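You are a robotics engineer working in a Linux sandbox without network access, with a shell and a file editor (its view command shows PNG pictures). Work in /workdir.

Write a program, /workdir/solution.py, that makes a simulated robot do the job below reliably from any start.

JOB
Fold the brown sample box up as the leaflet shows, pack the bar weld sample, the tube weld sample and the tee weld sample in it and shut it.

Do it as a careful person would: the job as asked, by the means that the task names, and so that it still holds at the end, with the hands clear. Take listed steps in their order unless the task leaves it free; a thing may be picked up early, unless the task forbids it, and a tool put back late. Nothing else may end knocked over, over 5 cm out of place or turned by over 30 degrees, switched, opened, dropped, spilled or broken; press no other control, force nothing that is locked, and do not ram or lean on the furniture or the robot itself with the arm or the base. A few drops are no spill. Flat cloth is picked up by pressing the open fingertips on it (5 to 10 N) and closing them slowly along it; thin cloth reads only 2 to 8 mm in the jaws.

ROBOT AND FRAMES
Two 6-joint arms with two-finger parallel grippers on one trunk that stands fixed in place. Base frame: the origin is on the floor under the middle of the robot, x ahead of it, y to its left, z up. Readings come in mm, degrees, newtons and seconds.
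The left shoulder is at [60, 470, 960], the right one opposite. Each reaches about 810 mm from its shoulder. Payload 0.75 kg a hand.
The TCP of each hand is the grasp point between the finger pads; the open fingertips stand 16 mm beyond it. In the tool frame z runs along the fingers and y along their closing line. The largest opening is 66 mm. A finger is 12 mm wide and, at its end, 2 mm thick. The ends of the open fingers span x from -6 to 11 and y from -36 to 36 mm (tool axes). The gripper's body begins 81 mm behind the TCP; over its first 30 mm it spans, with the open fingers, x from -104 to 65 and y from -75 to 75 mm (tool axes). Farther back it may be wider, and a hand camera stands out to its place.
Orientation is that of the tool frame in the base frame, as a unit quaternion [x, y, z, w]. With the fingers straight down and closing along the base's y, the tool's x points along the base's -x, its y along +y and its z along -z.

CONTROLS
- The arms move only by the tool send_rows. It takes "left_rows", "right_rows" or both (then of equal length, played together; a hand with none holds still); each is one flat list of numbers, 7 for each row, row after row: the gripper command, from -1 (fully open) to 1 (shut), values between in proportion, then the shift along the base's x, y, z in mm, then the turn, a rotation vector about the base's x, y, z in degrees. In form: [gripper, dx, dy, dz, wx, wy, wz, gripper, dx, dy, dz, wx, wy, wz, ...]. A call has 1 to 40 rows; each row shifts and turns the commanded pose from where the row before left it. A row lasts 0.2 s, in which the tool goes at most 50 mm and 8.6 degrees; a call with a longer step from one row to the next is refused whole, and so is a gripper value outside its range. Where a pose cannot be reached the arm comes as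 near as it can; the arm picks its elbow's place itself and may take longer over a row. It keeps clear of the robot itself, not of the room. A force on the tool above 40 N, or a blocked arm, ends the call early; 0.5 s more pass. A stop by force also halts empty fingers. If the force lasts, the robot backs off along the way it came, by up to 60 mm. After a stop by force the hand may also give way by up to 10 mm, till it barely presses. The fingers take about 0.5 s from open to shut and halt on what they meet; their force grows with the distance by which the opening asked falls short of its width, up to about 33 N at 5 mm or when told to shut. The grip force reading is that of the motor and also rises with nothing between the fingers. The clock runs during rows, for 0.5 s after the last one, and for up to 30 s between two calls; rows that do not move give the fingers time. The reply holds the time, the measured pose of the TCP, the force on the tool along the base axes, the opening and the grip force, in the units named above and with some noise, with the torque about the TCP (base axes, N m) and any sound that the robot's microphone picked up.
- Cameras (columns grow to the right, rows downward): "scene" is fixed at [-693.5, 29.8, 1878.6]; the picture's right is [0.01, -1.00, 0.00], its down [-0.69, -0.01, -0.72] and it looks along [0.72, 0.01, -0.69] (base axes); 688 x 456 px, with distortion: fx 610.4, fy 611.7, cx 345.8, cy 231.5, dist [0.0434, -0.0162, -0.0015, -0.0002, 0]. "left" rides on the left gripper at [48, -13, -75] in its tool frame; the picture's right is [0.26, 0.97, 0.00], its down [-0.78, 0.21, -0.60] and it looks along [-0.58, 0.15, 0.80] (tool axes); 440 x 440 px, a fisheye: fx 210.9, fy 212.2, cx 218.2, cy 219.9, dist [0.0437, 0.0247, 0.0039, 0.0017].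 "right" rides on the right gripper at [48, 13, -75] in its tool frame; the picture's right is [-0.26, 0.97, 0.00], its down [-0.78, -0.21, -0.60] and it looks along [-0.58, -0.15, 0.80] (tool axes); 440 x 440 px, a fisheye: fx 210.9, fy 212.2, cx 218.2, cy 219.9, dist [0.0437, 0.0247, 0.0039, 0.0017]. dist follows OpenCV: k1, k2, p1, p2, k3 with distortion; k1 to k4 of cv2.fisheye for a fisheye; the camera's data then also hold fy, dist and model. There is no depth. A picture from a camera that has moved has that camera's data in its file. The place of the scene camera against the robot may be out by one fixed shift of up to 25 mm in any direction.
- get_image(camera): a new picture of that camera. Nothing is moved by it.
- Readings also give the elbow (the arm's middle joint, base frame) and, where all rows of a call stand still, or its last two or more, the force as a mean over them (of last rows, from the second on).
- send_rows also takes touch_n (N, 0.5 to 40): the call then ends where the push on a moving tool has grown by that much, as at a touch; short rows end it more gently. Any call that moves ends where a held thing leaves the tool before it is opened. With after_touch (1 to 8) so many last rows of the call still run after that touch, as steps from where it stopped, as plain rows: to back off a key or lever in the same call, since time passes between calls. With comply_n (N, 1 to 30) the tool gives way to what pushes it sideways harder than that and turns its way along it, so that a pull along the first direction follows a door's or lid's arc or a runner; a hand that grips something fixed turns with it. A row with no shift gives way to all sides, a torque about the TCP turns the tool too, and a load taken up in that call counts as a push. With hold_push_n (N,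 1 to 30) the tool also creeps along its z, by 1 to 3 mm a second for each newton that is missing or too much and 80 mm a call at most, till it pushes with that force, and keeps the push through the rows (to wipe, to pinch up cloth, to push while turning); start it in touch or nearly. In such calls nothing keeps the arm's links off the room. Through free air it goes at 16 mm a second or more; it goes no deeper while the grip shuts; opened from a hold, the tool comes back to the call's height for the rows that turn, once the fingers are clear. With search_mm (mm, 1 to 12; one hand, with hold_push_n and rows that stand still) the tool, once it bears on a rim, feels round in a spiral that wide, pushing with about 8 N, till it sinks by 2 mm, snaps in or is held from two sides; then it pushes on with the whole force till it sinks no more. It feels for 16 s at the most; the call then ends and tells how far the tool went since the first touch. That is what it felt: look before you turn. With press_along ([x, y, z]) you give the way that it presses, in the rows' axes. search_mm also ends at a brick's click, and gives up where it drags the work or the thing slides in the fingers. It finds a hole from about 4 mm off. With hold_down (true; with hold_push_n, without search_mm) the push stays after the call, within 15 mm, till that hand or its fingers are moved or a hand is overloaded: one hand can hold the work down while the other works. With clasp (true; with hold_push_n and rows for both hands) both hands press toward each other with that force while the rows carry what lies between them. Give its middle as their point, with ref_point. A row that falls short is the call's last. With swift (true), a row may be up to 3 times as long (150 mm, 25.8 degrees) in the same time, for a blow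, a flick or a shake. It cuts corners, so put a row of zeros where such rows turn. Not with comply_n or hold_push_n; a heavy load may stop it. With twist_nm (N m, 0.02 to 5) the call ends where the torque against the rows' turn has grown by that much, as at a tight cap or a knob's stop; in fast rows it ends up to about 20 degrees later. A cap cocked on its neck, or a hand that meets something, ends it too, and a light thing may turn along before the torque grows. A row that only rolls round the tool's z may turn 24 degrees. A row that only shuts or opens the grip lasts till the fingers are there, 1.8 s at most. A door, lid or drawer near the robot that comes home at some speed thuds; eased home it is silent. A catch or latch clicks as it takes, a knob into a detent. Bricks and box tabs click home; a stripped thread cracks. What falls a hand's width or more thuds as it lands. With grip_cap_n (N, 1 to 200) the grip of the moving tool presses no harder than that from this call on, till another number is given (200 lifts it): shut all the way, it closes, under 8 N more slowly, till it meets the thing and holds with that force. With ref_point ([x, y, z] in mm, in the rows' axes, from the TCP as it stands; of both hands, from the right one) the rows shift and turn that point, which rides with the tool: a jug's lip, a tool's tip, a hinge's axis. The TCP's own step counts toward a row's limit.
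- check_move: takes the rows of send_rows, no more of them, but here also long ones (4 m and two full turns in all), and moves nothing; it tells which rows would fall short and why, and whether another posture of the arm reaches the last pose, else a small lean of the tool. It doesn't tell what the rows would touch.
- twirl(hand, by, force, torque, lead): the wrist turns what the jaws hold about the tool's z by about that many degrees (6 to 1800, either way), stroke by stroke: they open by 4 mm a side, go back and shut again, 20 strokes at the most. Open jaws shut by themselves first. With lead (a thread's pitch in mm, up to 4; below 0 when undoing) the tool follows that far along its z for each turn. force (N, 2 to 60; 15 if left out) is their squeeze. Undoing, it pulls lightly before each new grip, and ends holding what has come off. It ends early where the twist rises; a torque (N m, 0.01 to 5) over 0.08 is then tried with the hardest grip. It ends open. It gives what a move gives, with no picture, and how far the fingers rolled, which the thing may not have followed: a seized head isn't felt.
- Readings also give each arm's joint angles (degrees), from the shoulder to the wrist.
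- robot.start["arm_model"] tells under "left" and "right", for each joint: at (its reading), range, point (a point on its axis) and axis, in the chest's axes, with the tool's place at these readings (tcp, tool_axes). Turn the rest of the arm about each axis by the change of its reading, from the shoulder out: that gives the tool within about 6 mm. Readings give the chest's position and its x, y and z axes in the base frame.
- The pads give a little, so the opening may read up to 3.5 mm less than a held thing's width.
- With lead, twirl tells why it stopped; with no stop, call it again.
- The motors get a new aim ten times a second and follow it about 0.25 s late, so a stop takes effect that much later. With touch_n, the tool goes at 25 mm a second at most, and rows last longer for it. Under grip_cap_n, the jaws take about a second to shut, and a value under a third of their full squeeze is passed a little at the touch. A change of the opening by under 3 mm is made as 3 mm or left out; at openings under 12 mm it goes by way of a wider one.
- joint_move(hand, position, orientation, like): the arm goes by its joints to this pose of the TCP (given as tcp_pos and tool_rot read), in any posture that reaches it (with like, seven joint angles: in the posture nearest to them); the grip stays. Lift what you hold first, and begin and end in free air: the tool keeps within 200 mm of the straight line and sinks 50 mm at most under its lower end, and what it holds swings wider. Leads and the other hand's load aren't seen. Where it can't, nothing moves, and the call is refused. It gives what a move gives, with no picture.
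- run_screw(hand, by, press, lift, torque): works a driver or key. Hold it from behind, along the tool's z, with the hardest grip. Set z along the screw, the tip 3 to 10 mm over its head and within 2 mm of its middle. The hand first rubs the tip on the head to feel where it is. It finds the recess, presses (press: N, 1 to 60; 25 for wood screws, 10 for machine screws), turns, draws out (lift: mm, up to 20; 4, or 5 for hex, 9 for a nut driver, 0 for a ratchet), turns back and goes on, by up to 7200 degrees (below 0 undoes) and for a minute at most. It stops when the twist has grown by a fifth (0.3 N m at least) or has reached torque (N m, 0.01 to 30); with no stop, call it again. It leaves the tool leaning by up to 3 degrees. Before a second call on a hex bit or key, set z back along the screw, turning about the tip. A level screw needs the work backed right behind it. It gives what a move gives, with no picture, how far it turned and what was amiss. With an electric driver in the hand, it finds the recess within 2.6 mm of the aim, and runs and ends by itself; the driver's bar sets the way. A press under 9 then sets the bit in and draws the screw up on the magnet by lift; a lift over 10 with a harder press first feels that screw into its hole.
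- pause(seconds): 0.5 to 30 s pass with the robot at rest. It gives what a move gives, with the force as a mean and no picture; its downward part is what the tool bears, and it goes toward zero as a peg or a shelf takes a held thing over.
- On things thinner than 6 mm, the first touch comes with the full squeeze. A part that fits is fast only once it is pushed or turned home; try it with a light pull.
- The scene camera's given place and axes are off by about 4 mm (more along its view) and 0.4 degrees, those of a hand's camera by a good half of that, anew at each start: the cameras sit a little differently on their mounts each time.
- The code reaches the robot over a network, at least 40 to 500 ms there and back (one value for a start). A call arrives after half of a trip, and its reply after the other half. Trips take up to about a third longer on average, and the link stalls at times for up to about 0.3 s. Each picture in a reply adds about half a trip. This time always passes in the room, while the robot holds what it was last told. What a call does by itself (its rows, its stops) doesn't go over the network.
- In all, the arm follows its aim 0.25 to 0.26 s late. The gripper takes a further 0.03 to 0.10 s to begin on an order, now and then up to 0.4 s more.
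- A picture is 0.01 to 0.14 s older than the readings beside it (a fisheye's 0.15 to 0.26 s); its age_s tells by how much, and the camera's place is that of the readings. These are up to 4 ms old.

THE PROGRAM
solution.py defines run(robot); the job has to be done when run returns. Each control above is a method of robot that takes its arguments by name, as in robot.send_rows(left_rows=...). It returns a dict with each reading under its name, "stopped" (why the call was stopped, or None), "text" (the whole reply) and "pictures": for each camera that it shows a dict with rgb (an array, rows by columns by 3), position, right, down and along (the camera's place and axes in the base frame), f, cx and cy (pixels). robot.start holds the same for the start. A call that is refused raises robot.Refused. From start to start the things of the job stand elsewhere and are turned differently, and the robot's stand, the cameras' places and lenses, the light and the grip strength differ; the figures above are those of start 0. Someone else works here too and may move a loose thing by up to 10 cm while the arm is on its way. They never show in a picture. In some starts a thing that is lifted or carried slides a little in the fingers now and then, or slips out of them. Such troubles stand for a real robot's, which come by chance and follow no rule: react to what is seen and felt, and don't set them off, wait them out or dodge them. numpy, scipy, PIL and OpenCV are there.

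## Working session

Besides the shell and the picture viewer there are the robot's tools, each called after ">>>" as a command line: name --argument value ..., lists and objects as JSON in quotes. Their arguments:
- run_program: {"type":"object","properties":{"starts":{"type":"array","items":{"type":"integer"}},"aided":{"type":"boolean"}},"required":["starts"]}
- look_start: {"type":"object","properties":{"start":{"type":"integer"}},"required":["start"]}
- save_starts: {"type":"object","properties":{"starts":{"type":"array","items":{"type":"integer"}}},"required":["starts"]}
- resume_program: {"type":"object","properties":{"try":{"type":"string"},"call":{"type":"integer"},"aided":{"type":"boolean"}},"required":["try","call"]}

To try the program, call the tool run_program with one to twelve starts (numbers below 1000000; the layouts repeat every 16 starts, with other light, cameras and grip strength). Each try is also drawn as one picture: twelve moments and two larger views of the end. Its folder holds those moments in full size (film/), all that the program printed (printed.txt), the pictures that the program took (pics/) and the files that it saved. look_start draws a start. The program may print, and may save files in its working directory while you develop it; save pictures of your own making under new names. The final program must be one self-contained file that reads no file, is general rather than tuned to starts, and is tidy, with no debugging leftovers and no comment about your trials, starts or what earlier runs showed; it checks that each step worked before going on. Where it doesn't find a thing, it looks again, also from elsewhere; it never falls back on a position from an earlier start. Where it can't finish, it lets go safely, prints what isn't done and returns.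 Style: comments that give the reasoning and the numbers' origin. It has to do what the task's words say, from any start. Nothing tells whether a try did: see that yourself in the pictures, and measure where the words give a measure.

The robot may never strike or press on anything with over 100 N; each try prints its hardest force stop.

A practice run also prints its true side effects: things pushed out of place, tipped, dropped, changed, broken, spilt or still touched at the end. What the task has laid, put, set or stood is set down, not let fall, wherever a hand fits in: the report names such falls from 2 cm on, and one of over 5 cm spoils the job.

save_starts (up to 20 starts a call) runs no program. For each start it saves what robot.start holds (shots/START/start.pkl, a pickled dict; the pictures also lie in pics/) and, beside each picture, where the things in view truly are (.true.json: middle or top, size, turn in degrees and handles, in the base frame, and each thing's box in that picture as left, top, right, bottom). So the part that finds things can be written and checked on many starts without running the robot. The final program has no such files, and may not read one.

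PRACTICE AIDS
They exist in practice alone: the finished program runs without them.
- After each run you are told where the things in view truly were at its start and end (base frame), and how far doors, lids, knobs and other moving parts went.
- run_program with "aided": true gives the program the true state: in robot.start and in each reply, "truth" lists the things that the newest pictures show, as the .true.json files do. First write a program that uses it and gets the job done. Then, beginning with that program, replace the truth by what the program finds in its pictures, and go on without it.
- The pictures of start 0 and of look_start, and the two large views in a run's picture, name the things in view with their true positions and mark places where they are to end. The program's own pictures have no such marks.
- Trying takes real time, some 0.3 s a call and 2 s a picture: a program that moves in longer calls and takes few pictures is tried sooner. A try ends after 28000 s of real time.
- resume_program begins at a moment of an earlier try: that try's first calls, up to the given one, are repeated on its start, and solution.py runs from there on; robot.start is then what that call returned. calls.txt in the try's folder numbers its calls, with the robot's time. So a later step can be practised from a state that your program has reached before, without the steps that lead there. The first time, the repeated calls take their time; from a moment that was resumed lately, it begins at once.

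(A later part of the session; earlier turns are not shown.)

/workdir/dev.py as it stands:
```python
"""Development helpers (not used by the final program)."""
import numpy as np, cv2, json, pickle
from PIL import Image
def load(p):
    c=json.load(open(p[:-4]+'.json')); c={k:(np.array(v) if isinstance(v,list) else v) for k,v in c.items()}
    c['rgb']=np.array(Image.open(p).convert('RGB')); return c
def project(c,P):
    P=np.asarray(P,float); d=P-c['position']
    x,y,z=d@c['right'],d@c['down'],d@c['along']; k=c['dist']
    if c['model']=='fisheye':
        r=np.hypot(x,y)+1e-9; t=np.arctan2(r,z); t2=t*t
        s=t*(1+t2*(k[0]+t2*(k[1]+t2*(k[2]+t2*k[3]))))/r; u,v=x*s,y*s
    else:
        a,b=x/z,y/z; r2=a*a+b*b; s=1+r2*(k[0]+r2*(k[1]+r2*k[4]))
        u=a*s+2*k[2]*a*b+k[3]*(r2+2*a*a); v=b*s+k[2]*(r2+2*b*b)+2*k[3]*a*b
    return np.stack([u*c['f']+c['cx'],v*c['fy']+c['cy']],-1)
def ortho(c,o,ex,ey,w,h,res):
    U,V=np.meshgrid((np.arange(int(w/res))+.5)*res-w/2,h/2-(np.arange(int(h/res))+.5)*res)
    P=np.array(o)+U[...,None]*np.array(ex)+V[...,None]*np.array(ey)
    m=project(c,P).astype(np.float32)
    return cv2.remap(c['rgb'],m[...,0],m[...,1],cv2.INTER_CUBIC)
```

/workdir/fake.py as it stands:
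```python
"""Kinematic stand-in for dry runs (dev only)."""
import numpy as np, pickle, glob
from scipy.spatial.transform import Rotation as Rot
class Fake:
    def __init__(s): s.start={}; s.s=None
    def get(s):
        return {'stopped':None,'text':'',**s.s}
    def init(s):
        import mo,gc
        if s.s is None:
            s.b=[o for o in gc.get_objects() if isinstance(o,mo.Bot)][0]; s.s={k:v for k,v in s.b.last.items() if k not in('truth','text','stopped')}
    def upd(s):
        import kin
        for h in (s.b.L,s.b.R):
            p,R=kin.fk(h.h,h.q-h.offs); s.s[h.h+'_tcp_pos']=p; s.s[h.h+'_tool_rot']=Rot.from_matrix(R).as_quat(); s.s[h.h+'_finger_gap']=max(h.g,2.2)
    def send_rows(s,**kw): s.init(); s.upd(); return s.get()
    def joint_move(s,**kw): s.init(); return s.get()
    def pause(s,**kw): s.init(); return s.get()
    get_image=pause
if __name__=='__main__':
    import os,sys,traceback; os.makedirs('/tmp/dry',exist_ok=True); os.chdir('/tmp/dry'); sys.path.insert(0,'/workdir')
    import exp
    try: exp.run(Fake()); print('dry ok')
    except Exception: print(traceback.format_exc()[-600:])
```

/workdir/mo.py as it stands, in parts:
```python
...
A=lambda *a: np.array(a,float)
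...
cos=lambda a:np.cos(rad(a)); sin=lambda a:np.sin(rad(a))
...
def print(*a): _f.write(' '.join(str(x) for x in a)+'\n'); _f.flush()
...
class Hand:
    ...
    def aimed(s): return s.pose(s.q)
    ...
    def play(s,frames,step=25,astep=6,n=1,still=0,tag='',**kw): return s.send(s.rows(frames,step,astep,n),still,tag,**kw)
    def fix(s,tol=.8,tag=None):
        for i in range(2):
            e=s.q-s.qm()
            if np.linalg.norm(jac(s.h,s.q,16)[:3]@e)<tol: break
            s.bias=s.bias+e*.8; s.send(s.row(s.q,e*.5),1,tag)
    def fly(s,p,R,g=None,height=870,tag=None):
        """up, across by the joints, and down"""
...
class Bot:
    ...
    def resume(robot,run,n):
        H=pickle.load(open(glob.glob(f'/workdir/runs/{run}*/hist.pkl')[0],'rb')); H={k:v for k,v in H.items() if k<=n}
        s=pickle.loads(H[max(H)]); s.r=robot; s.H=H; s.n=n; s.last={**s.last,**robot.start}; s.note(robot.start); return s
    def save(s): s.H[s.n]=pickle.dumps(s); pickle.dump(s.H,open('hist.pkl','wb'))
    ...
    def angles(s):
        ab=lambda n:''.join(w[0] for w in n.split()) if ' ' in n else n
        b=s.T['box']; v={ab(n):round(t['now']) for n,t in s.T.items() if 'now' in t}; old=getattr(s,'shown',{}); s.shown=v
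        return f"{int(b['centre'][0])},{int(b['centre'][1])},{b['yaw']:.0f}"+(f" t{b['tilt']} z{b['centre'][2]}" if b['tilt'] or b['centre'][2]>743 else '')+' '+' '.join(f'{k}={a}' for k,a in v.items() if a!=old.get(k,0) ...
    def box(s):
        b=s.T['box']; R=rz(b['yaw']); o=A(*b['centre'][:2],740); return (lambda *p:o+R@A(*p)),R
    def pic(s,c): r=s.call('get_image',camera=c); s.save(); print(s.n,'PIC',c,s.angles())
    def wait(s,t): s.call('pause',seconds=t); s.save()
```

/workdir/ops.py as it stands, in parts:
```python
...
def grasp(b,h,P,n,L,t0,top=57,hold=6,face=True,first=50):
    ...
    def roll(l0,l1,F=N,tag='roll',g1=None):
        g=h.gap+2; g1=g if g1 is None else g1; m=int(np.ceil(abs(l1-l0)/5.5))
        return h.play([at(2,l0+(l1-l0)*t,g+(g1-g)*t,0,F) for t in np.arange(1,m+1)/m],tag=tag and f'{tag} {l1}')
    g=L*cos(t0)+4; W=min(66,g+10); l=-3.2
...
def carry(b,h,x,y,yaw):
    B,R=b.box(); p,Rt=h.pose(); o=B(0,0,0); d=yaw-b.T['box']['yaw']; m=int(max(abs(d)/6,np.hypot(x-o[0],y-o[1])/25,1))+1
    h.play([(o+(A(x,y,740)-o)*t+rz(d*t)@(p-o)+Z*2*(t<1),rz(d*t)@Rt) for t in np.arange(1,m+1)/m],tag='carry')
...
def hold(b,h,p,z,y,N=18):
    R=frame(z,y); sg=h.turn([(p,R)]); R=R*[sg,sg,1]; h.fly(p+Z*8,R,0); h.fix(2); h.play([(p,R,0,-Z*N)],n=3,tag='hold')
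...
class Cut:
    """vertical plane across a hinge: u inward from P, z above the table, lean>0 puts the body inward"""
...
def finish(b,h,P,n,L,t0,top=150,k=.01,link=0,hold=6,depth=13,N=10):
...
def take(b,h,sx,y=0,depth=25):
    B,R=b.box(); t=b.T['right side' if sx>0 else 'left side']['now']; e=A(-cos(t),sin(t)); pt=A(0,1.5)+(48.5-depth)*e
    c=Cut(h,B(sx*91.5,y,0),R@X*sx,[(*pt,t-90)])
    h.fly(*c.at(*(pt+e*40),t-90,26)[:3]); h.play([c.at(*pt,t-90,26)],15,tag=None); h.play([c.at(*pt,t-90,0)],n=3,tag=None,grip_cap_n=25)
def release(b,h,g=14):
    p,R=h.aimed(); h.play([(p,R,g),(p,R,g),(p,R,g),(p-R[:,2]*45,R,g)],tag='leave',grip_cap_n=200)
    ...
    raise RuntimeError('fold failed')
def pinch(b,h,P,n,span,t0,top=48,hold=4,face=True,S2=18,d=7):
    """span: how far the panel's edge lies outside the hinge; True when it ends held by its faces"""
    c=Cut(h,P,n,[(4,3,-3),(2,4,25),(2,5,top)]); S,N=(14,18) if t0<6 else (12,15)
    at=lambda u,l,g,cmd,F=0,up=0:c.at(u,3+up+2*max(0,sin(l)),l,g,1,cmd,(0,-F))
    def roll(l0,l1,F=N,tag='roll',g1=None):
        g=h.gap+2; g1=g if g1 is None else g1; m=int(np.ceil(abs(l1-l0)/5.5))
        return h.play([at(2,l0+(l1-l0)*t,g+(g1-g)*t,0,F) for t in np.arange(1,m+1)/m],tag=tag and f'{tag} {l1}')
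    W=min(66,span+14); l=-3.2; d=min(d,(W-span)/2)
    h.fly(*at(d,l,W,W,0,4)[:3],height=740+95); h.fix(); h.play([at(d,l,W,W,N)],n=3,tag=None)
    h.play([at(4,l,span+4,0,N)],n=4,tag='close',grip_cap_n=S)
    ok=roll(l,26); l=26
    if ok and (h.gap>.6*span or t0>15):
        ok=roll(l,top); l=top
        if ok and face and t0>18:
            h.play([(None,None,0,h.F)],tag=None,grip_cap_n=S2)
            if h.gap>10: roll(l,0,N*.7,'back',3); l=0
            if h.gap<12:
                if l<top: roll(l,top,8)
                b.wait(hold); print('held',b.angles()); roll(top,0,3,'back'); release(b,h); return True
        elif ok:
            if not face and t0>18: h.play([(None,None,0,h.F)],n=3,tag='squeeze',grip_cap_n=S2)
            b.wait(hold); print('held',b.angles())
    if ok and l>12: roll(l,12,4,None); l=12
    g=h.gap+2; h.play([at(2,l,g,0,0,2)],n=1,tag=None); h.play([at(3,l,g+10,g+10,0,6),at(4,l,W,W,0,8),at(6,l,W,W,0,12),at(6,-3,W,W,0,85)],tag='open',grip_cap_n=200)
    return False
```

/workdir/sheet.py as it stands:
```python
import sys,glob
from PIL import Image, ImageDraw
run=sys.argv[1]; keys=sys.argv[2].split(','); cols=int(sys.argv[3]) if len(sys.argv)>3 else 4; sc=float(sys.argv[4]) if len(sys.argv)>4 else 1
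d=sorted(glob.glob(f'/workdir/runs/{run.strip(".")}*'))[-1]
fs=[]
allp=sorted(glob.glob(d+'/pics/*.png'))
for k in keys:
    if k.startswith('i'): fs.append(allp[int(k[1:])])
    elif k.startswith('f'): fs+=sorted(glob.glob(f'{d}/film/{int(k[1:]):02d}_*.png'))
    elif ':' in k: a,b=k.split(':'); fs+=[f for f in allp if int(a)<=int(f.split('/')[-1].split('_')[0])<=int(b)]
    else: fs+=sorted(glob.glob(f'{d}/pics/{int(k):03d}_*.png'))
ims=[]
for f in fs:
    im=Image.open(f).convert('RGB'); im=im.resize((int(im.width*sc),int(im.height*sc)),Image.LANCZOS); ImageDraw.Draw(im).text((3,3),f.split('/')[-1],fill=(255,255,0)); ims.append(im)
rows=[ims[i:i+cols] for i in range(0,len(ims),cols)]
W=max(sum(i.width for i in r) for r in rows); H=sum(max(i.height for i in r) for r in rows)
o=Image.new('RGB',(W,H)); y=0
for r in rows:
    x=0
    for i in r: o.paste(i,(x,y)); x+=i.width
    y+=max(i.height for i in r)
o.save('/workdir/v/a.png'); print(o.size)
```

```bash
cd /workdir && ./o; python3 sheet.py 024 i-6,i-5,i-2,i-1 2 1
```

```text
249 l close err [-1.3 -5.4 1.2] 1d F [6 -8 12] gap 51.5 | 380,343,-2 wt=5 iw=92
250 l roll 26 err [-2.5 -3.3 0.6] 1d F [1 -1 19] gap 50.4 | 381,346,-4 fw=28 wt=9 iw=97
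251 l roll 48 err [-1.9 -2.4 1.2] 1d F [-1 -1 28] gap 50.1 | 381,346,-4 ls=85 fw=49 iw=102
held 381,346,-4 
255 l open err [-2.2 -3.0 0.0 ] 0d F [0 0 -6] gap 66.1 | 380,376,-2 fw=19 wt=4 iw=90
256 PIC left 380,376,-2 
257 PIC scene 380,376,-2 
262 l close err [-2.6 -3.1 0.6] 1d F [-1 -4 12] gap 50.4 | 380,373,-2 
263 l roll 26 err [-1.6 -2.1 -1.2] 1d F [1 -1 19] gap 45.6 | 380,373,-2 lfe=84 fw=52
264 l roll 48 err [-1.2 -3.2 -0.7] 1d F [-6 -2 23] gap 44.8 | 380,373,-2 ls=84 lfe=87 fw=75 rs=82 rfe=87
265 l squeeze err [-1.0 -3.1 0.3] 1d F [-8 -1 26] gap 42.6 | 381,373,-2 fw=76
held 381,373,-2 
269 l open err [-2.0 -1.1 -1.2] 0d F [0 1 -6] gap 66.1 | 384,381,-2 lfe=84 fw=43 wt=2 iw=72 rfe=86
270 PIC left 384,381,-2 
271 PIC scene 384,381,-2 
276 l close err [0.6 1.1 0.7] 0d F [4 -3 9] gap 39.2 | 385,380,-2 fw=42 rfe=85
277 l roll 26 err [0.9 5.5 -3.8] 1d F [2 0 10] gap 20.7 | 385,379,-3 ls=83 lfe=89 fw=89 wt=3 iw=66 rfe=89
278 l roll 48 err [1.4 -1.5 -1.7] 2d F [-6 -4 18] gap 18.8 | 385,378,-3 ls=60 lfe=154 fw=111 wt=9 iw=55 rs=60 rfe=154
279 l squeeze err [1.7 -0.1 -3.6] 1d F [1 -3 14] gap 14.6 | 385,378,-3 ls=53 lfe=156 fw=116 wt=8 iw=46 rs=53 rfe=157
held 385,378,-3 ls=49 fw=119 wt=7 iw=42 rs=49
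283 l open err [1.5 0.0 1.3] 0d F [0 1 -5] gap 55.4 | 386,382,-3 ls=70 lfe=93 fw=65 wt=2 iw=56 rs=69 rfe=93
284 PIC left 386,382,-3 
285 PIC scene 386,382,-3 
(1128, 912)
```

View /workdir/v/a.png

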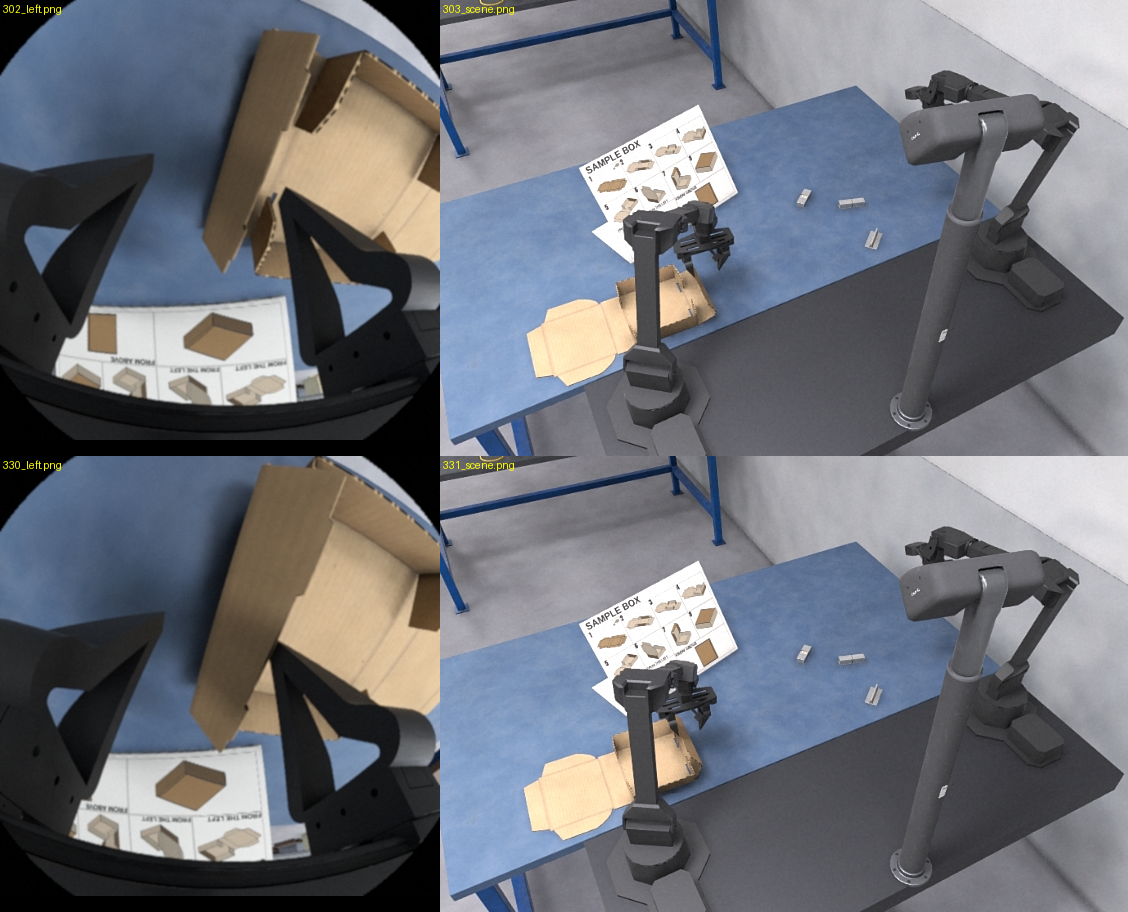

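```bash
cd /workdir && cat >> ops.py <<'E'
def chain(fw,wt,iw,rho,off=1.5):
    e=lambda t:A(-cos(t),sin(t)); a=fw+wt+iw
    return A(0,1.5)+48.1*e(fw)+6.9*e(fw+wt)+rho*e(a)+off*A(-sin(a),-cos(a)),a
def rollover(b,h):
    B,R=b.box(); s0=[b.T[k]['now'] for k in ('front wall','wall top','inner wall')]
    c=Cut(h,B(0,-81.5,0),-R@Y,[(0,90,30),(35,55,15),(8,15,0)])
    K=np.array([(*s0,47,30,66,0),(66,11,s0[2]+11,38,28,66,1),(77,25,s0[2]+17,37,20,66,1),(84,42,s0[2]+22,38,10,54,1),(88,57,86,39,3,36,1),(90,72,92,38,0,20,1),(90,80,98,36,0,9,1)])
    def at(k):
        fw,wt,iw,rho,l,g,f=k; p,a=chain(fw,wt,iw,rho); F=f*11*(8.4+.34*wt)/rho*A(sin(a)*(a<180),cos(a)); return c.at(*p,l,g,1,F=F)
    p,Rt,g,_=at(K[0]); h.fly(p+Z*25-R@Y*8,Rt,66); h.play([at(K[0])],tag=None); h.fix()
    for k0,k1 in zip(K,K[1:]): h.play([at(k0+(k1-k0)*t) for t in np.arange(1,6)/5],tag=f'roll {k1[:3]}')
    p,Rt=h.aimed(); h.play([(p,Rt,0)],n=4,tag='squeeze',grip_cap_n=25); h.play([(p-Z*3,Rt,0,-Z*15)],n=4,tag='down'); b.pic(h.h); b.wait(2); h.play([(p,Rt,0)],n=2,tag='up')
    h.play([(p,Rt,16)],n=3,tag='loose',grip_cap_n=200)
E
cat > exp.py <<'E'
from ops import *
def run(robot):
    b=Bot.resume(robot,'024',271); L=b.L
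    B,R=b.box(); t=b.T['front wall']['now']; w=b.T['wall top']['now']; i=b.T['inner wall']['now']
    span=max(48.1*cos(t)+6.9*cos(t+w)+max(0,46.5*cos(t+w+i))+1.5,20)
    pinch(b,L,B(0,-81.5,0),-R@Y,span,t,face=False,hold=6,top=30,S2=14); b.pic('left')
    rollover(b,L); b.pic('left'); b.pic('scene')
E
python3 fake.py
```

```text
dry ok
```

>>> resume_program --try "024_start1" --call 271 --aided true

```text
start 1: the program ran to its end; ended at 512 s after 29 calls; force stops 0; side effects: wj box roll is still touched; picture: runs/025_start1/film.png
truly, at the start (base frame, mm): brown sample box middle [388.0, 59.0, 741.0], turned 1.0 degrees; bar weld sample middle [589.0, -182.0, 748.0], turned -49.0 degrees; brown sample box inside top [388.0, 60.0, 743.0], turned 1.0 degrees; tube weld sample middle [497.0, -300.0, 750.0], turned -108.0 degrees; tee weld sample middle [334.0, -276.0, 750.0], turned -48.0 degrees; brown sample box left side middle [272.0, 57.0, 741.0], turned to 0.0 degrees (shut 90.0, open 0.0); brown sample box left front ear middle [274.0, -51.0, 741.0], turned to -0.0 degrees (shut 90.0, open 0.0); brown sample box front wall middle [390.0, -47.0, 741.0], turned to -0.0 degrees (shut 90.0, open 0.0); brown sample box wall top middle [390.0, -75.0, 741.0], turned to -0.0 degrees (shut 90.0, open 0.0); brown sample box inner wall middle [390.0, -101.0, 741.0], turned to 0.0 degrees (shut 90.0, open 0.0); brown sample box left back ear middle [271.0, 162.0, 741.0], turned to 0.0 degrees (shut 90.0, open 0.0); brown sample box back wall middle [386.0, 164.0, 741.0], turned to -0.0 degrees (shut 90.0, open 0.0); brown sample box right side middle [504.0, 60.0, 741.0], turned to 0.0 degrees (shut 90.0, open 0.0); brown sample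 box right front ear middle [505.0, -47.0, 741.0], turned to -0.0 degrees (shut 90.0, open 0.0); brown sample box left lid wing middle [279.0, 266.0, 741.0], turned to 0.0 degrees (shut 90.0, open 0.0); brown sample box right back ear middle [502.0, 166.0, 741.0], turned to 0.0 degrees (shut 90.0, open 0.0)
truly, at the end (base frame, mm): brown sample box middle [398.0, 405.0, 742.0], turned -1.0 degrees; bar weld sample middle [589.0, -182.0, 748.0], turned -49.0 degrees; tube weld sample middle [497.0, -300.0, 750.0], turned -108.0 degrees; tee weld sample middle [334.0, -276.0, 750.0], turned -48.0 degrees; brown sample box front wall middle [396.0, 312.0, 763.0], turned to 63.4 degrees (shut 90.0, open 0.0); brown sample box inner wall middle [396.0, 306.0, 813.0], turned to 40.8 degrees (shut 90.0, open 0.0); brown sample box left front ear middle [324.0, 325.0, 774.0], turned to 84.4 degrees (shut 90.0, open 0.0); brown sample box left side middle [299.0, 407.0, 764.0], turned to 70.5 degrees (shut 90.0, open 0.0); brown sample box right side middle [498.0, 402.0, 764.0], turned to 70.7 degrees (shut 90.0, open 0.0); brown sample box left back ear middle [326.0, 487.0, 773.0], turned to 84.5 degrees (shut 90.0, open 0.0); brown sample box right back ear middle [474.0, 484.0, 773.0], turned to 83.4 degrees (shut 90.0, open 0.0); brown sample box back wall middle [401.0, 511.0, 741.0], turned to 0.0 degrees (shut 90.0, open 0.0); brown sample box lid middle [403.0, 611.0, 741.0], turned to 0.0 degrees (shut 90.0, open 0.0); brown sample box left lid wing middle [298.0, 617.0, 742.0], turned to 0.2 degrees (shut 90.0, open 0.0); brown sample box right lid wing middle [509.0, 612.0, 742.0], turned to 0.6 degrees (shut 90.0, open 0.0); leaflet middle [735.0, 221.0,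 873.0], turned -70.0 degrees
truly, parts that move: brown sample box left side turns from 90 (shut) to 0 (open) degrees: 0 at the start, 0 to 85.5 on the way, 70.5 at the end; brown sample box left front ear turns from 90 (shut) to 0 (open) degrees: -0 at the start, -0 to 141.1 on the way, 84.4 at the end; brown sample box front wall turns from 90 (shut) to 0 (open) degrees: -0 at the start, -0 to 101.8 on the way, 63.4 at the end; brown sample box wall top turns from 90 (shut) to 0 (open) degrees: -0 at the start, -3.1 to 9.4 on the way, 2.1 at the end; brown sample box inner wall turns from 90 (shut) to 0 (open) degrees: 0 at the start, 0 to 101.9 on the way, 40.8 at the end; brown sample box left back ear turns from 90 (shut) to 0 (open) degrees: 0 at the start, 0 to 84.8 on the way, 84.5 at the end; brown sample box back wall turns from 90 (shut) to 0 (open) degrees: -0 at the start, -0.3 to 0.8 on the way, 0 at the end; brown sample box right side turns from 90 (shut) to 0 (open) degrees: 0 at the start, 0 to 83 on the way, 70.7 at the end
```

```bash
cd /workdir && ./o; python3 sheet.py 025 i-4,i-3,i-2 3 1
```

```text
276 l close err [0.7 0.7 0.9] 0d F [5 -4 9] gap 40.6 | 385,379,-2 fw=42 rfe=85
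277 l roll 26 err [1.2 6.4 -4.6] 1d F [1 1 9] gap 20.2 | 385,378,-3 ls=83 lfe=90 fw=90 iw=64 rfe=90
278 l roll 30 err [1.3 -2.1 -0.3] 1d F [2 -3 15] gap 19.0 | 385,378,-3 ls=79 lfe=123 fw=94 iw=58 rs=81 rfe=131
279 l squeeze err [1.4 -1.7 -0.3] 1d F [5 -3 13] gap 18.5 | 385,378,-3 ls=78 lfe=124 fw=95 iw=57 rfe=137
held 385,378,-3 ls=70 lfe=141 fw=102 iw=45 rs=71 rfe=142
283 l open err [2.0 -0.1 1.5] 1d F [0 0 -5] gap 55.7 | 386,387,-2 lfe=84 fw=57 iw=66 rfe=86
284 PIC left 386,387,-2 
287 l roll [66.0 11.0 77.] err [-0.2 4.8 -4.0 ] 1d F [1 -1 5] gap 65.8 | 386,387,-2 fw=56 iw=70
288 l roll [77.0 25.0 83.] err [-2.0 1.9 -4.8] 0d F [-5 3 3] gap 65.8 | 386,387,-2 
289 l roll [84.0 42.0 88.] err [-2.8 -0.1 -4.0 ] 1d F [-5 2 5] gap 53.5 | 388,408,-2 fw=40 wt=4 iw=78
290 l roll [88.0 57.0 86.] err [-4.6 1.7 -5.8] 1d F [-7 4 4] gap 36.1 | 388,420,-2 fw=46
STOP stopped in row 5 (left hand): the held thing left the tool; the comman
291 l roll [90.0 72.0 92.] err [0.0 0.0 0.] 0d F [-2 1 3] gap 12.9 | 393,412,-2 fw=68 wt=1 iw=49
STOP stopped in row 5 (left hand): the held thing left the tool; the comman
292 l roll [90.0 80.0 98.] err [0.0 0.0 0.] 0d F [0 0 2] gap 10.4 | 395,401,-2 fw=73 iw=41
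293 l squeeze err [2.2 -1.1 1.5] 1d F [-4 2 0] gap 2.2 | 396,392,-1 lfe=89 fw=88 wt=-3 iw=17 rfe=89
294 l down err [2.7 -1.0 3.5] 1d F [0 1 18] gap 2.0 | 397,391,-1 iw=16
295 PIC left 397,391,-1 
297 l up err [3.2 -1.5 3.9] 1d F [-1 2 -7] gap 2.0 | 398,391,-1 t1 z743.0 bw=1
298 l loose err [3.8 -2.3 4.7] 1d F [0 1 -5] gap 16.2 | 398,405,-1 lfe=84 fw=64 wt=2 iw=41 lbe=84 bw=0 rfe=86 rbe=83
299 PIC left 398,405,-1 
300 PIC scene 398,405,-1 fw=63
(1320, 440)
```

View /workdir/v/a.png

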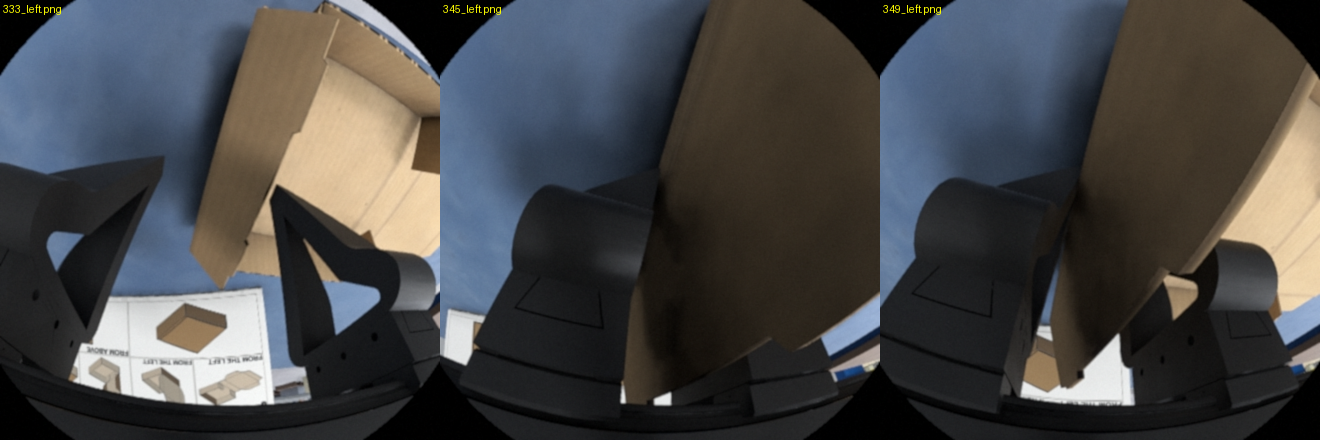

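```bash
cd /workdir
sed -i "s/def pinch(b,h,P,n,span,t0,top=48,hold=4,face=True,S2=18,d=7):/def pinch(b,h,P,n,span,t0,top=48,hold=4,face=True,S2=18,d=7,floor=0):/; s/at(2,l0+(l1-l0)\*t,g+(g1-g)\*t,0,F) for t in np.arange(1,m+1)\/m\],tag=tag and/at(2,l0+(l1-l0)*t,g+(g1-g)*t,floor,F) for t in np.arange(1,m+1)\/m],tag=tag and/; s/h.play(\[at(4,l,span+4,0,N)\],n=4,tag='close'/h.play([at(4,l,span+4,floor,N)],n=4,tag='close'/; s/if not face and t0>18: h.play/if not face and t0>18 and not floor: h.play/; s/ok=roll(l,top); l=top$/ok=top==l or roll(l,top); l=top/; s/h.play(\[at(2,l,g,0,0,2)\],n=1/h.play([at(2,l,g,floor,0,2)],n=1/" ops.py
cat >> ops.py <<'E'
def rollover(b,h):
    B,R=b.box(); s0=[b.T[k]['now'] for k in ('front wall','wall top','inner wall')]
    c=Cut(h,B(0,-81.5,0),-R@Y,[(0,90,30),(35,55,15),(8,15,0)]); i=s0[2]
    K=np.array([(*s0,30,66,0),(s0[0]+8,6,i+12,30,66,1),(74,14,i+19,25,66,1),(85,27,i+24,15,62,1),(92,45,90,8,48,1),(94,60,92,3,33,1),(94,72,96,0,21,1),(92,80,100,0,10,1)])
    def at(k):
        fw,wt,iw,l,g,f=k; p,a=chain(fw,wt,iw,35); s=115+l
        if a<s: p=chain(fw,wt,iw,46.5)[0]-11.5*A(-cos(s),sin(s))
        F=f*11*(8.4+.34*wt)/35*A(min(.4,sin(a))*(a<200),-1 if a<215 else cos(a)); return c.at(*p,l,g,1,F=F)
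    p,Rt,g,_=at(K[0]); h.fly(p+Z*25,Rt,66); h.play([(p+Z*4,Rt)],tag=None); h.fix()
    for k0,k1 in zip(K,K[1:]): h.play([at(k0+(k1-k0)*t) for t in np.arange(1,6)/5],tag=f'roll {k1[:3]}')
    p,Rt=h.aimed(); h.play([(p,Rt,0)],n=4,tag='squeeze',grip_cap_n=25); h.play([(p-Z*3,Rt,0,-Z*15)],n=4,tag='down'); b.pic(h.h); b.wait(2); h.play([(p,Rt,0)],n=2,tag='up')
    h.play([(p,Rt,16)],n=3,tag='loose',grip_cap_n=200)
E
cat > exp.py <<'E'
from ops import *
def run(robot):
    b=Bot.resume(robot,'024',271); L=b.L
    B,R=b.box(); t=b.T['front wall']['now']; w=b.T['wall top']['now']; i=b.T['inner wall']['now']
    span=max(48.1*cos(t)+6.9*cos(t+w)+max(0,46.5*cos(t+w+i))+1.5,20)
    pinch(b,L,B(0,-81.5,0),-R@Y,span,t,face=False,hold=6,top=26,floor=19); b.pic('left')
    rollover(b,L); b.pic('left'); b.pic('scene')
E
python3 fake.py; grep -n "floor" ops.py | cut -c1-150
```

```text
dry ok
12:        return h.play([at(2,l0+(l1-l0)*t,g+(g1-g)*t,floor,F) for t in np.arange(1,m+1)/m],tag=tag and f'{tag} {l1}')
91:def pinch(b,h,P,n,span,t0,top=48,hold=4,face=True,S2=18,d=7,floor=0):
97:        return h.play([at(2,l0+(l1-l0)*t,g+(g1-g)*t,floor,F) for t in np.arange(1,m+1)/m],tag=tag and f'{tag} {l1}')
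100:    h.play([at(4,l,span+4,floor,N)],n=4,tag='close',grip_cap_n=S)
111:            if not face and t0>18 and not floor: h.play([(None,None,0,h.F)],n=3,tag='squeeze',grip_cap_n=S2)
114:    g=h.gap+2; h.play([at(2,l,g,floor,0,2)],n=1,tag=None); h.play([at(3,l,g+10,g+10,0,6),at(4,l,W,W,0,8),at(6,l,W,W,0,12),at(6,-3,W,W,0,85)],tag='
```

>>> resume_program --try "024_start1" --call 271 --aided true

```text
start 1: the program ran to its end; ended at 511 s after 32 calls; force stops 4, the hardest at 51 N; side effects: wj box inner is still touched; picture: runs/026_start1/film.png
truly, at the start (base frame, mm): brown sample box middle [388.0, 59.0, 741.0], turned 1.0 degrees; bar weld sample middle [589.0, -182.0, 748.0], turned -49.0 degrees; brown sample box inside top [388.0, 60.0, 743.0], turned 1.0 degrees; tube weld sample middle [497.0, -300.0, 750.0], turned -108.0 degrees; tee weld sample middle [334.0, -276.0, 750.0], turned -48.0 degrees; brown sample box left side middle [272.0, 57.0, 741.0], turned to 0.0 degrees (shut 90.0, open 0.0); brown sample box left front ear middle [274.0, -51.0, 741.0], turned to -0.0 degrees (shut 90.0, open 0.0); brown sample box front wall middle [390.0, -47.0, 741.0], turned to -0.0 degrees (shut 90.0, open 0.0); brown sample box wall top middle [390.0, -75.0, 741.0], turned to -0.0 degrees (shut 90.0, open 0.0); brown sample box inner wall middle [390.0, -101.0, 741.0], turned to 0.0 degrees (shut 90.0, open 0.0); brown sample box left back ear middle [271.0, 162.0, 741.0], turned to 0.0 degrees (shut 90.0, open 0.0); brown sample box back wall middle [386.0, 164.0, 741.0], turned to -0.0 degrees (shut 90.0, open 0.0); brown sample box right side middle [504.0, 60.0, 741.0], turned to 0.0 degrees (shut 90.0, open 0.0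); brown sample box right front ear middle [505.0, -47.0, 741.0], turned to -0.0 degrees (shut 90.0, open 0.0); brown sample box left lid wing middle [279.0, 266.0, 741.0], turned to 0.0 degrees (shut 90.0, open 0.0); brown sample box right back ear middle [502.0, 166.0, 741.0], turned to 0.0 degrees (shut 90.0, open 0.0)
truly, at the end (base frame, mm): brown sample box middle [412.0, 374.0, 741.0], turned -2.0 degrees; bar weld sample middle [589.0, -182.0, 748.0], turned -49.0 degrees; brown sample box inside top [412.0, 375.0, 743.0], turned -2.0 degrees; tube weld sample middle [497.0, -300.0, 750.0], turned -108.0 degrees; tee weld sample middle [334.0, -276.0, 750.0], turned -48.0 degrees; brown sample box inner wall middle [410.0, 288.0, 791.0], turned to 108.9 degrees (shut 90.0, open 0.0); brown sample box wall top middle [409.0, 266.0, 786.0], turned to 5.9 degrees (shut 90.0, open 0.0); brown sample box front wall middle [410.0, 280.0, 762.0], turned to 59.3 degrees (shut 90.0, open 0.0); brown sample box left front ear middle [346.0, 295.0, 767.0], turned to 86.2 degrees (shut 90.0, open 0.0); brown sample box right side middle [506.0, 371.0, 766.0], turned to 85.9 degrees (shut 90.0, open 0.0); brown sample box left side middle [320.0, 376.0, 766.0], turned to 87.3 degrees (shut 90.0, open 0.0); brown sample box right back ear middle [481.0, 453.0, 767.0], turned to 83.6 degrees (shut 90.0, open 0.0); brown sample box left back ear middle [349.0, 456.0, 767.0], turned to 84.6 degrees (shut 90.0, open 0.0); brown sample box back wall middle [416.0, 479.0, 741.0], turned to -0.0 degrees (shut 90.0, open 0.0); brown sample box lid middle [419.0, 580.0, 741.0], turned to 0.0 degrees (shut 90.0, open 0.0); brown sample box right lid wing middle [524.0, 580.0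, 742.0], turned to 0.6 degrees (shut 90.0, open 0.0)
truly, parts that move: brown sample box left side turns from 90 (shut) to 0 (open) degrees: 0 at the start, 0 to 90.3 on the way, 87.3 at the end; brown sample box left front ear turns from 90 (shut) to 0 (open) degrees: -0 at the start, -0 to 92.1 on the way, 86.2 at the end; brown sample box front wall turns from 90 (shut) to 0 (open) degrees: -0 at the start, -0 to 90.3 on the way, 59.3 at the end; brown sample box wall top turns from 90 (shut) to 0 (open) degrees: -0 at the start, -0 to 6.3 on the way, 5.9 at the end; brown sample box inner wall turns from 90 (shut) to 0 (open) degrees: 0 at the start, 0 to 114.5 on the way, 108.9 at the end; brown sample box left back ear turns from 90 (shut) to 0 (open) degrees: 0 at the start, 0 to 84.7 on the way, 84.6 at the end; brown sample box back wall turns from 90 (shut) to 0 (open) degrees: -0 at the start, -0.2 to 1.5 on the way, -0 at the end; brown sample box right side turns from 90 (shut) to 0 (open) degrees: 0 at the start, 0 to 90.7 on the way, 85.9 at the end
```

```bash
cd /workdir && ./o; python3 sheet.py 026 i-4,i-3,i-2 3 1
```

```text
276 l close err [0.2 1.1 0.7] 0d F [2 -4 10] gap 39.5 | 385,379,-2 rfe=85
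277 l roll 26 err [0.6 6.2 -4.3] 1d F [3 1 13] gap 19.9 | 385,378,-3 ls=83 lfe=90 fw=90 wt=3 iw=63 rfe=90
held 385,378,-3 
STOP stopped in row 3 (left hand): the held thing left the tool; the comman
281 l open err [8.0 -1.7 6.0 ] 2d F [1 0 -6] gap 55.7 | 393,386,-2 lfe=84 fw=51 wt=2 iw=72 rfe=86
282 PIC left 393,386,-2 
289 l roll [59.2 6.0 84.4] err [0.6 1.5 -2.9] 0d F [1 -2 4] gap 65.8 | 393,390,-2 fw=53 wt=5 iw=97 rfe=85
290 l roll [74.0 14.0 91.4] err [-0.2 -0.0 -0.5] 0d F [0 1 9] gap 65.5 | 392,394,-3 ls=85 lfe=89 fw=62 wt=6 iw=108 rs=85 rfe=92
291 l roll [85.0 27.0 96.4] err [0.4 -4.8 9.3] 1d F [-15 4 31] gap 61.3 | 392,394,-3 ls=90 lfe=91 fw=66 iw=114 rs=90 rfe=94
STOP stopped in row 5 (left hand): the force on the tool passed its limit a
292 l roll [92.0 45.0 90.] err [0.0 0.0 0.] 0d F [4 -2 3] gap 52.4 | 398,390,-3 lfe=92 rs=91 rfe=95
STOP stopped in row 5 (left hand): the force on the tool passed its limit a
293 l roll [94.0 60.0 92.] err [0.0 0.0 0.] 0d F [1 0 2] gap 41.4 | 400,388,-3 lfe=90 fw=65 rs=90 rfe=94
STOP stopped in row 3 (left hand): the force on the tool passed its limit a
294 l roll [94.0 72.0 96.] err [0.0 0.0 0.] 0d F [1 0 3] gap 30.8 | 402,385,-3 lfe=88 fw=63 rfe=91
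STOP stopped in row 4 (left hand): the force on the tool passed its limit a
295 l roll [92.0 80.0 100.] err [0.0 0.0 0.] 0d F [5 -3 0] gap 17.1 | 410,377,-2 fw=62 rfe=88
296 l squeeze err [1.8 -1.7 1.3] 1d F [-5 3 -1] gap 0.0 | 411,368,-2 ls=89 lfe=87 fw=58 iw=113 rs=89 rfe=87
297 l down err [2.3 -1.1 2.7] 1d F [4 -1 16] gap 0.0 | 412,368,-2 ls=90 lfe=88 fw=59 iw=114 rs=90 rfe=88
298 PIC left 412,368,-2 
300 l up err [2.3 -1.5 4.1] 1d F [0 1 -6] gap 0.0 | 411,369,-2 ls=88 lfe=86 fw=58 iw=109 rs=86 rfe=86
301 l loose err [3.3 -1.9 5.1] 1d F [0 0 -5] gap 16.0 | 412,374,-2 ls=87 fw=59
302 PIC left 412,374,-2 
303 PIC scene 412,374,-2 
(1320, 440)
```

```bash
cd /workdir
cat > maps.py <<'E'
import json,glob,pickle,numpy as np,cv2
from dev import *; from an3 import HALF; from kin import Rz
tiles=[]
for s in [0,3,4,6,10,11,14,5,1,2,7,8,9,12,13,15]:
    c=load(glob.glob(f'shots/{s}/pics/*scene.png')[0]); T={}
    for f in glob.glob(f'shots/{s}/pics/*.true.json'):
        for t in json.load(open(f))['things']: T[t['name']]=t
    res=3.6; im=ortho(c,[450,130,740],[0,-1,0],[1,0,0],1400,900,res).copy()
    px=lambda p:(int((130-p[1])/res+700/res),int((450-p[0])/res+450/res))
    b=T['brown sample box']; P=np.r_[HALF,HALF[::-1]*[-1,1]]@Rz(np.radians(b['yaw']))[:2,:2].T+b['centre'][:2]
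    cv2.polylines(im,[np.array([px(p) for p in P])],True,(255,255,0))
    for n,t in T.items():
        if 'weld' in n or n=='leaflet':
            w,d=t['size'][:2]; Q=np.array([(-w,-d),(w,-d),(w,d),(-w,d)])/2@Rz(np.radians(t['yaw']))[:2,:2].T+t['centre'][:2]
            cv2.polylines(im,[np.array([px(p) for p in Q])],True,(255,0,0) if 'weld' in n else (255,0,255))
    for sh in ((60,470),(60,-470)): cv2.circle(im,px(sh),int(580/res),(0,255,0))
    cv2.line(im,px((195,800)),px((195,-600)),(0,255,255)); cv2.putText(im,str(s),(3,18),0,.7,(255,255,0),2); tiles.append(im)
    print(s,b['centre'][:2],b['yaw'],[(n[:4],t['centre'][:2],t['yaw']) for n,t in T.items() if 'weld' in n or n=='leaflet'])
Image.fromarray(np.vstack([np.hstack(tiles[i:i+4]) for i in range(0,16,4)])).save('v/a.png')
E
python3 maps.py | sed 's/\.0//g'
```

```text
0 [283, 299] -118 [('bar ', [558, 15], 141), ('tube', [570, -138], -153), ('tee ', [372, 21], -37)]
3 [321, 294] 45 [('bar ', [582, 143], 106), ('tube', [545, 249], 34), ('tee ', [452, -155], -48), ('leaf', [606, 467], -55)]
4 [380, 250] 71 [('bar ', [409, -130], 116), ('tube', [552, -5], -60), ('tee ', [602, -158], -4)]
6 [352, 190] 49 [('bar ', [613, -79], -22), ('tube', [525, -29], 65), ('tee ', [419, -110], -42)]
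10 [433, 253] 26 [('bar ', [548, 21], -129), ('tube', [452, -31], -51), ('tee ', [618, 71], 143)]
11 [302, 171] 51 [('bar ', [596, -97], 4), ('tube', [395, -86], -46), ('tee ', [481, -150], -67)]
14 [424, 208] 27 [('bar ', [385, -89], 5), ('tube', [510, -32], 75), ('tee ', [646, 136], 55)]
5 [324, 59] -24 [('bar ', [313, -291], -168), ('tube', [298, -203], 168), ('tee ', [554, -235], 178)]
1 [388, 59] 1 [('bar ', [589, -182], -49), ('tube', [497, -300], -108), ('tee ', [334, -276], -48)]
2 [468, 6] -8 [('bar ', [605, -251], 0), ('tube', [627, -157], -109), ('tee ', [462, -240], -28)]
7 [474, 31] 12 [('bar ', [509, -228], 30), ('tube', [392, -259], 177), ('tee ', [554, -343], -90)]
8 [462, 74] -11 [('bar ', [601, -328], 69), ('tube', [398, -207], 180), ('tee ', [522, -233], -79)]
9 [430, 42] 2 [('bar ', [401, -226], -79), ('tube', [325, -355], 122), ('tee ', [524, -385], 137)]
12 [466, 16] 3 [('bar ', [317, -193], -50), ('tube', [539, -382], 159), ('tee ', [305, -298], 79)]
13 [397, -6] -5 [('bar ', [304, -328], 88), ('tube', [341, -233], 131), ('tee ', [527, -316], -174)]
15 [436, 19] 22 [('bar ', [364, -335], -7), ('tube', [495, -231], -89), ('tee ', [558, -277], -66)]
```

View /workdir/v/a.png

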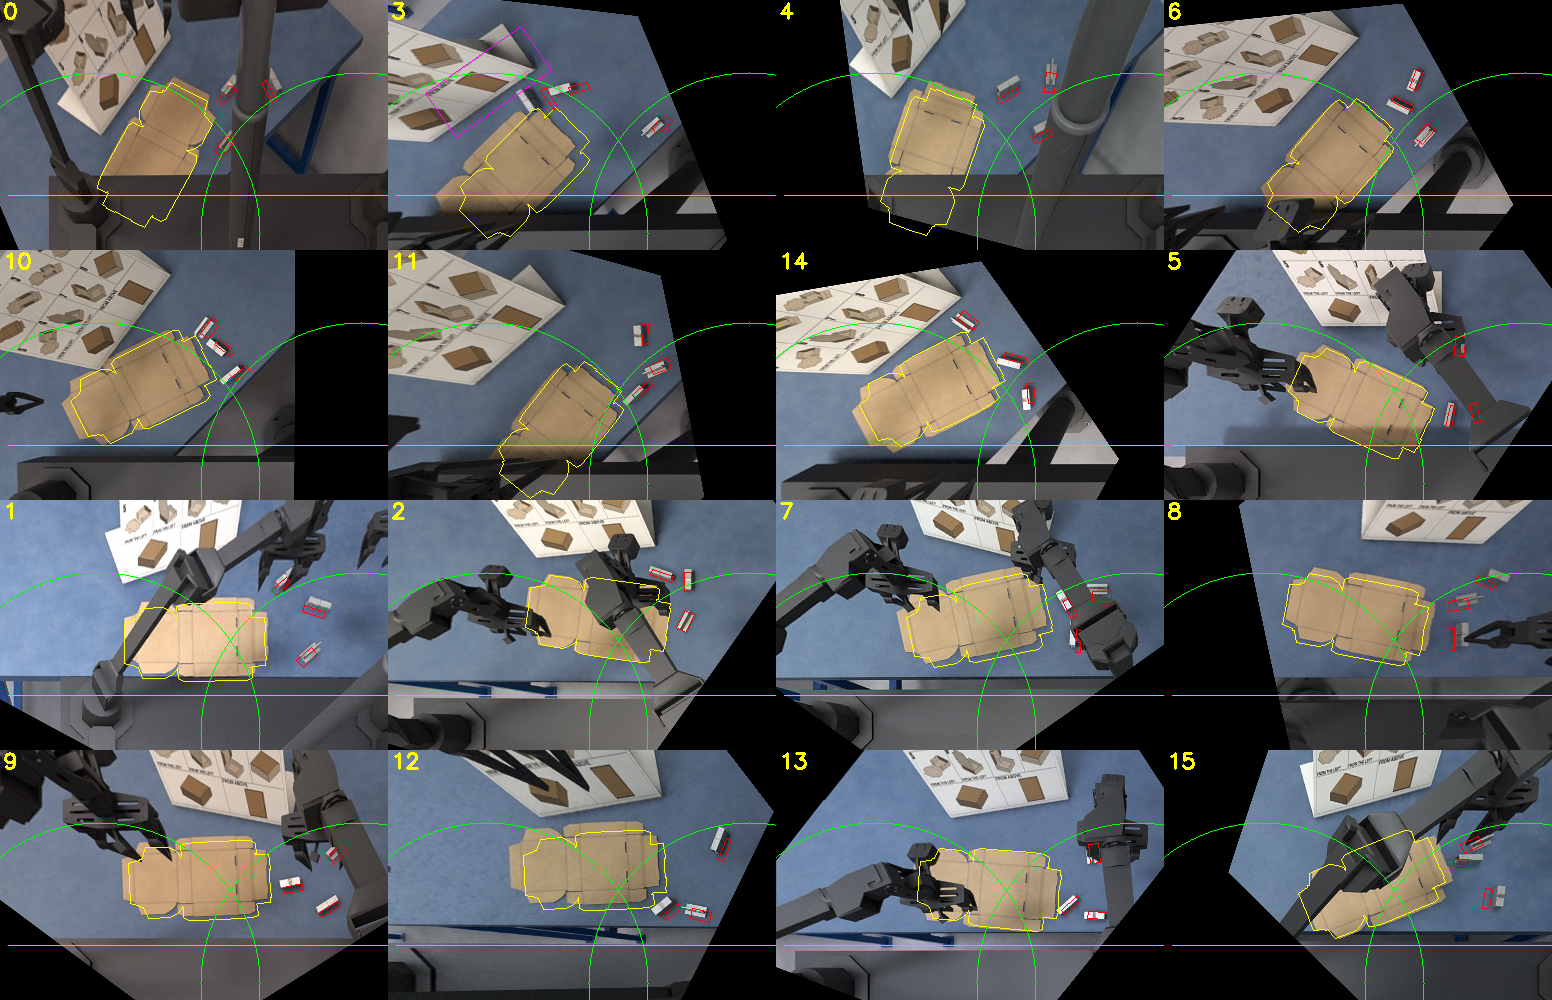

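```bash
cd /workdir && cat >> ops.py <<'E'
def roll2(b,h,x=0):
    B,R=b.box(); t=b.T['front wall']['now']; u0=-55*cos(t)-9
    c=Cut(h,B(x,-81.5,0),-R@Y,[(u0,40,0),(20,60,-35),(8,15,0)]); at=lambda u,z,l,g,F=(0,0),cmd=None:c.at(u,z,l,g,-1,cmd,F)
    h.fly(*at(u0,100,0,66)[:3]); h.play([at(u0,37,0,66)],tag=None); h.fix()
    h.play([at(-18,44,0,66,(4,0)),at(-1.5,46,0,66,(8,0))],6,tag='push')
    h.play([at(-1.5,46,-35,66,(8,0))],astep=5,tag='lean'); h.play([at(-1.5,46,-35,41,(8,0))],n=4,tag='over')
    h.play([at(-1.5,46-6*s,-35*(1-s),41-6*s,(8,-5*s)) for s in np.linspace(0,1,9)[1:]],tag='press')
    h.play([at(-1.5,40-14*s,0,35-13*s,(6,-5)) for s in np.linspace(0,1,6)[1:]],tag='down')
    h.play([at(-1.5,26-8*s,0,22-10*s,(3,-3)) for s in np.linspace(0,1,6)[1:]],tag='in')
    h.play([at(-1.5,18,0,10,cmd=0)],n=5,tag='squeeze'); b.pic(h.h)
    h.play([at(-1.5,14,0,10,(0,-20),cmd=0)],n=5,tag='push'); b.pic(h.h); b.wait(3); print('held',b.angles())
E
cat > exp.py <<'E'
from ops import *
def run(robot):
    b=Bot.resume(robot,'026',282); L=b.L
    take(b,L,-1,20); carry(b,L,350,70,0); release(b,L); b.pic('left'); b.pic('scene')
    if not robot.start: b.T['box']['centre']=[350,70,741]
    B,R=b.box(); hold(b,L,B(0,150,3),R@A(0,-.3,-1),R@X,22)
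    roll2(b,b.R); b.pic('scene')
E
python3 fake.py
```

```text
dry ok
```

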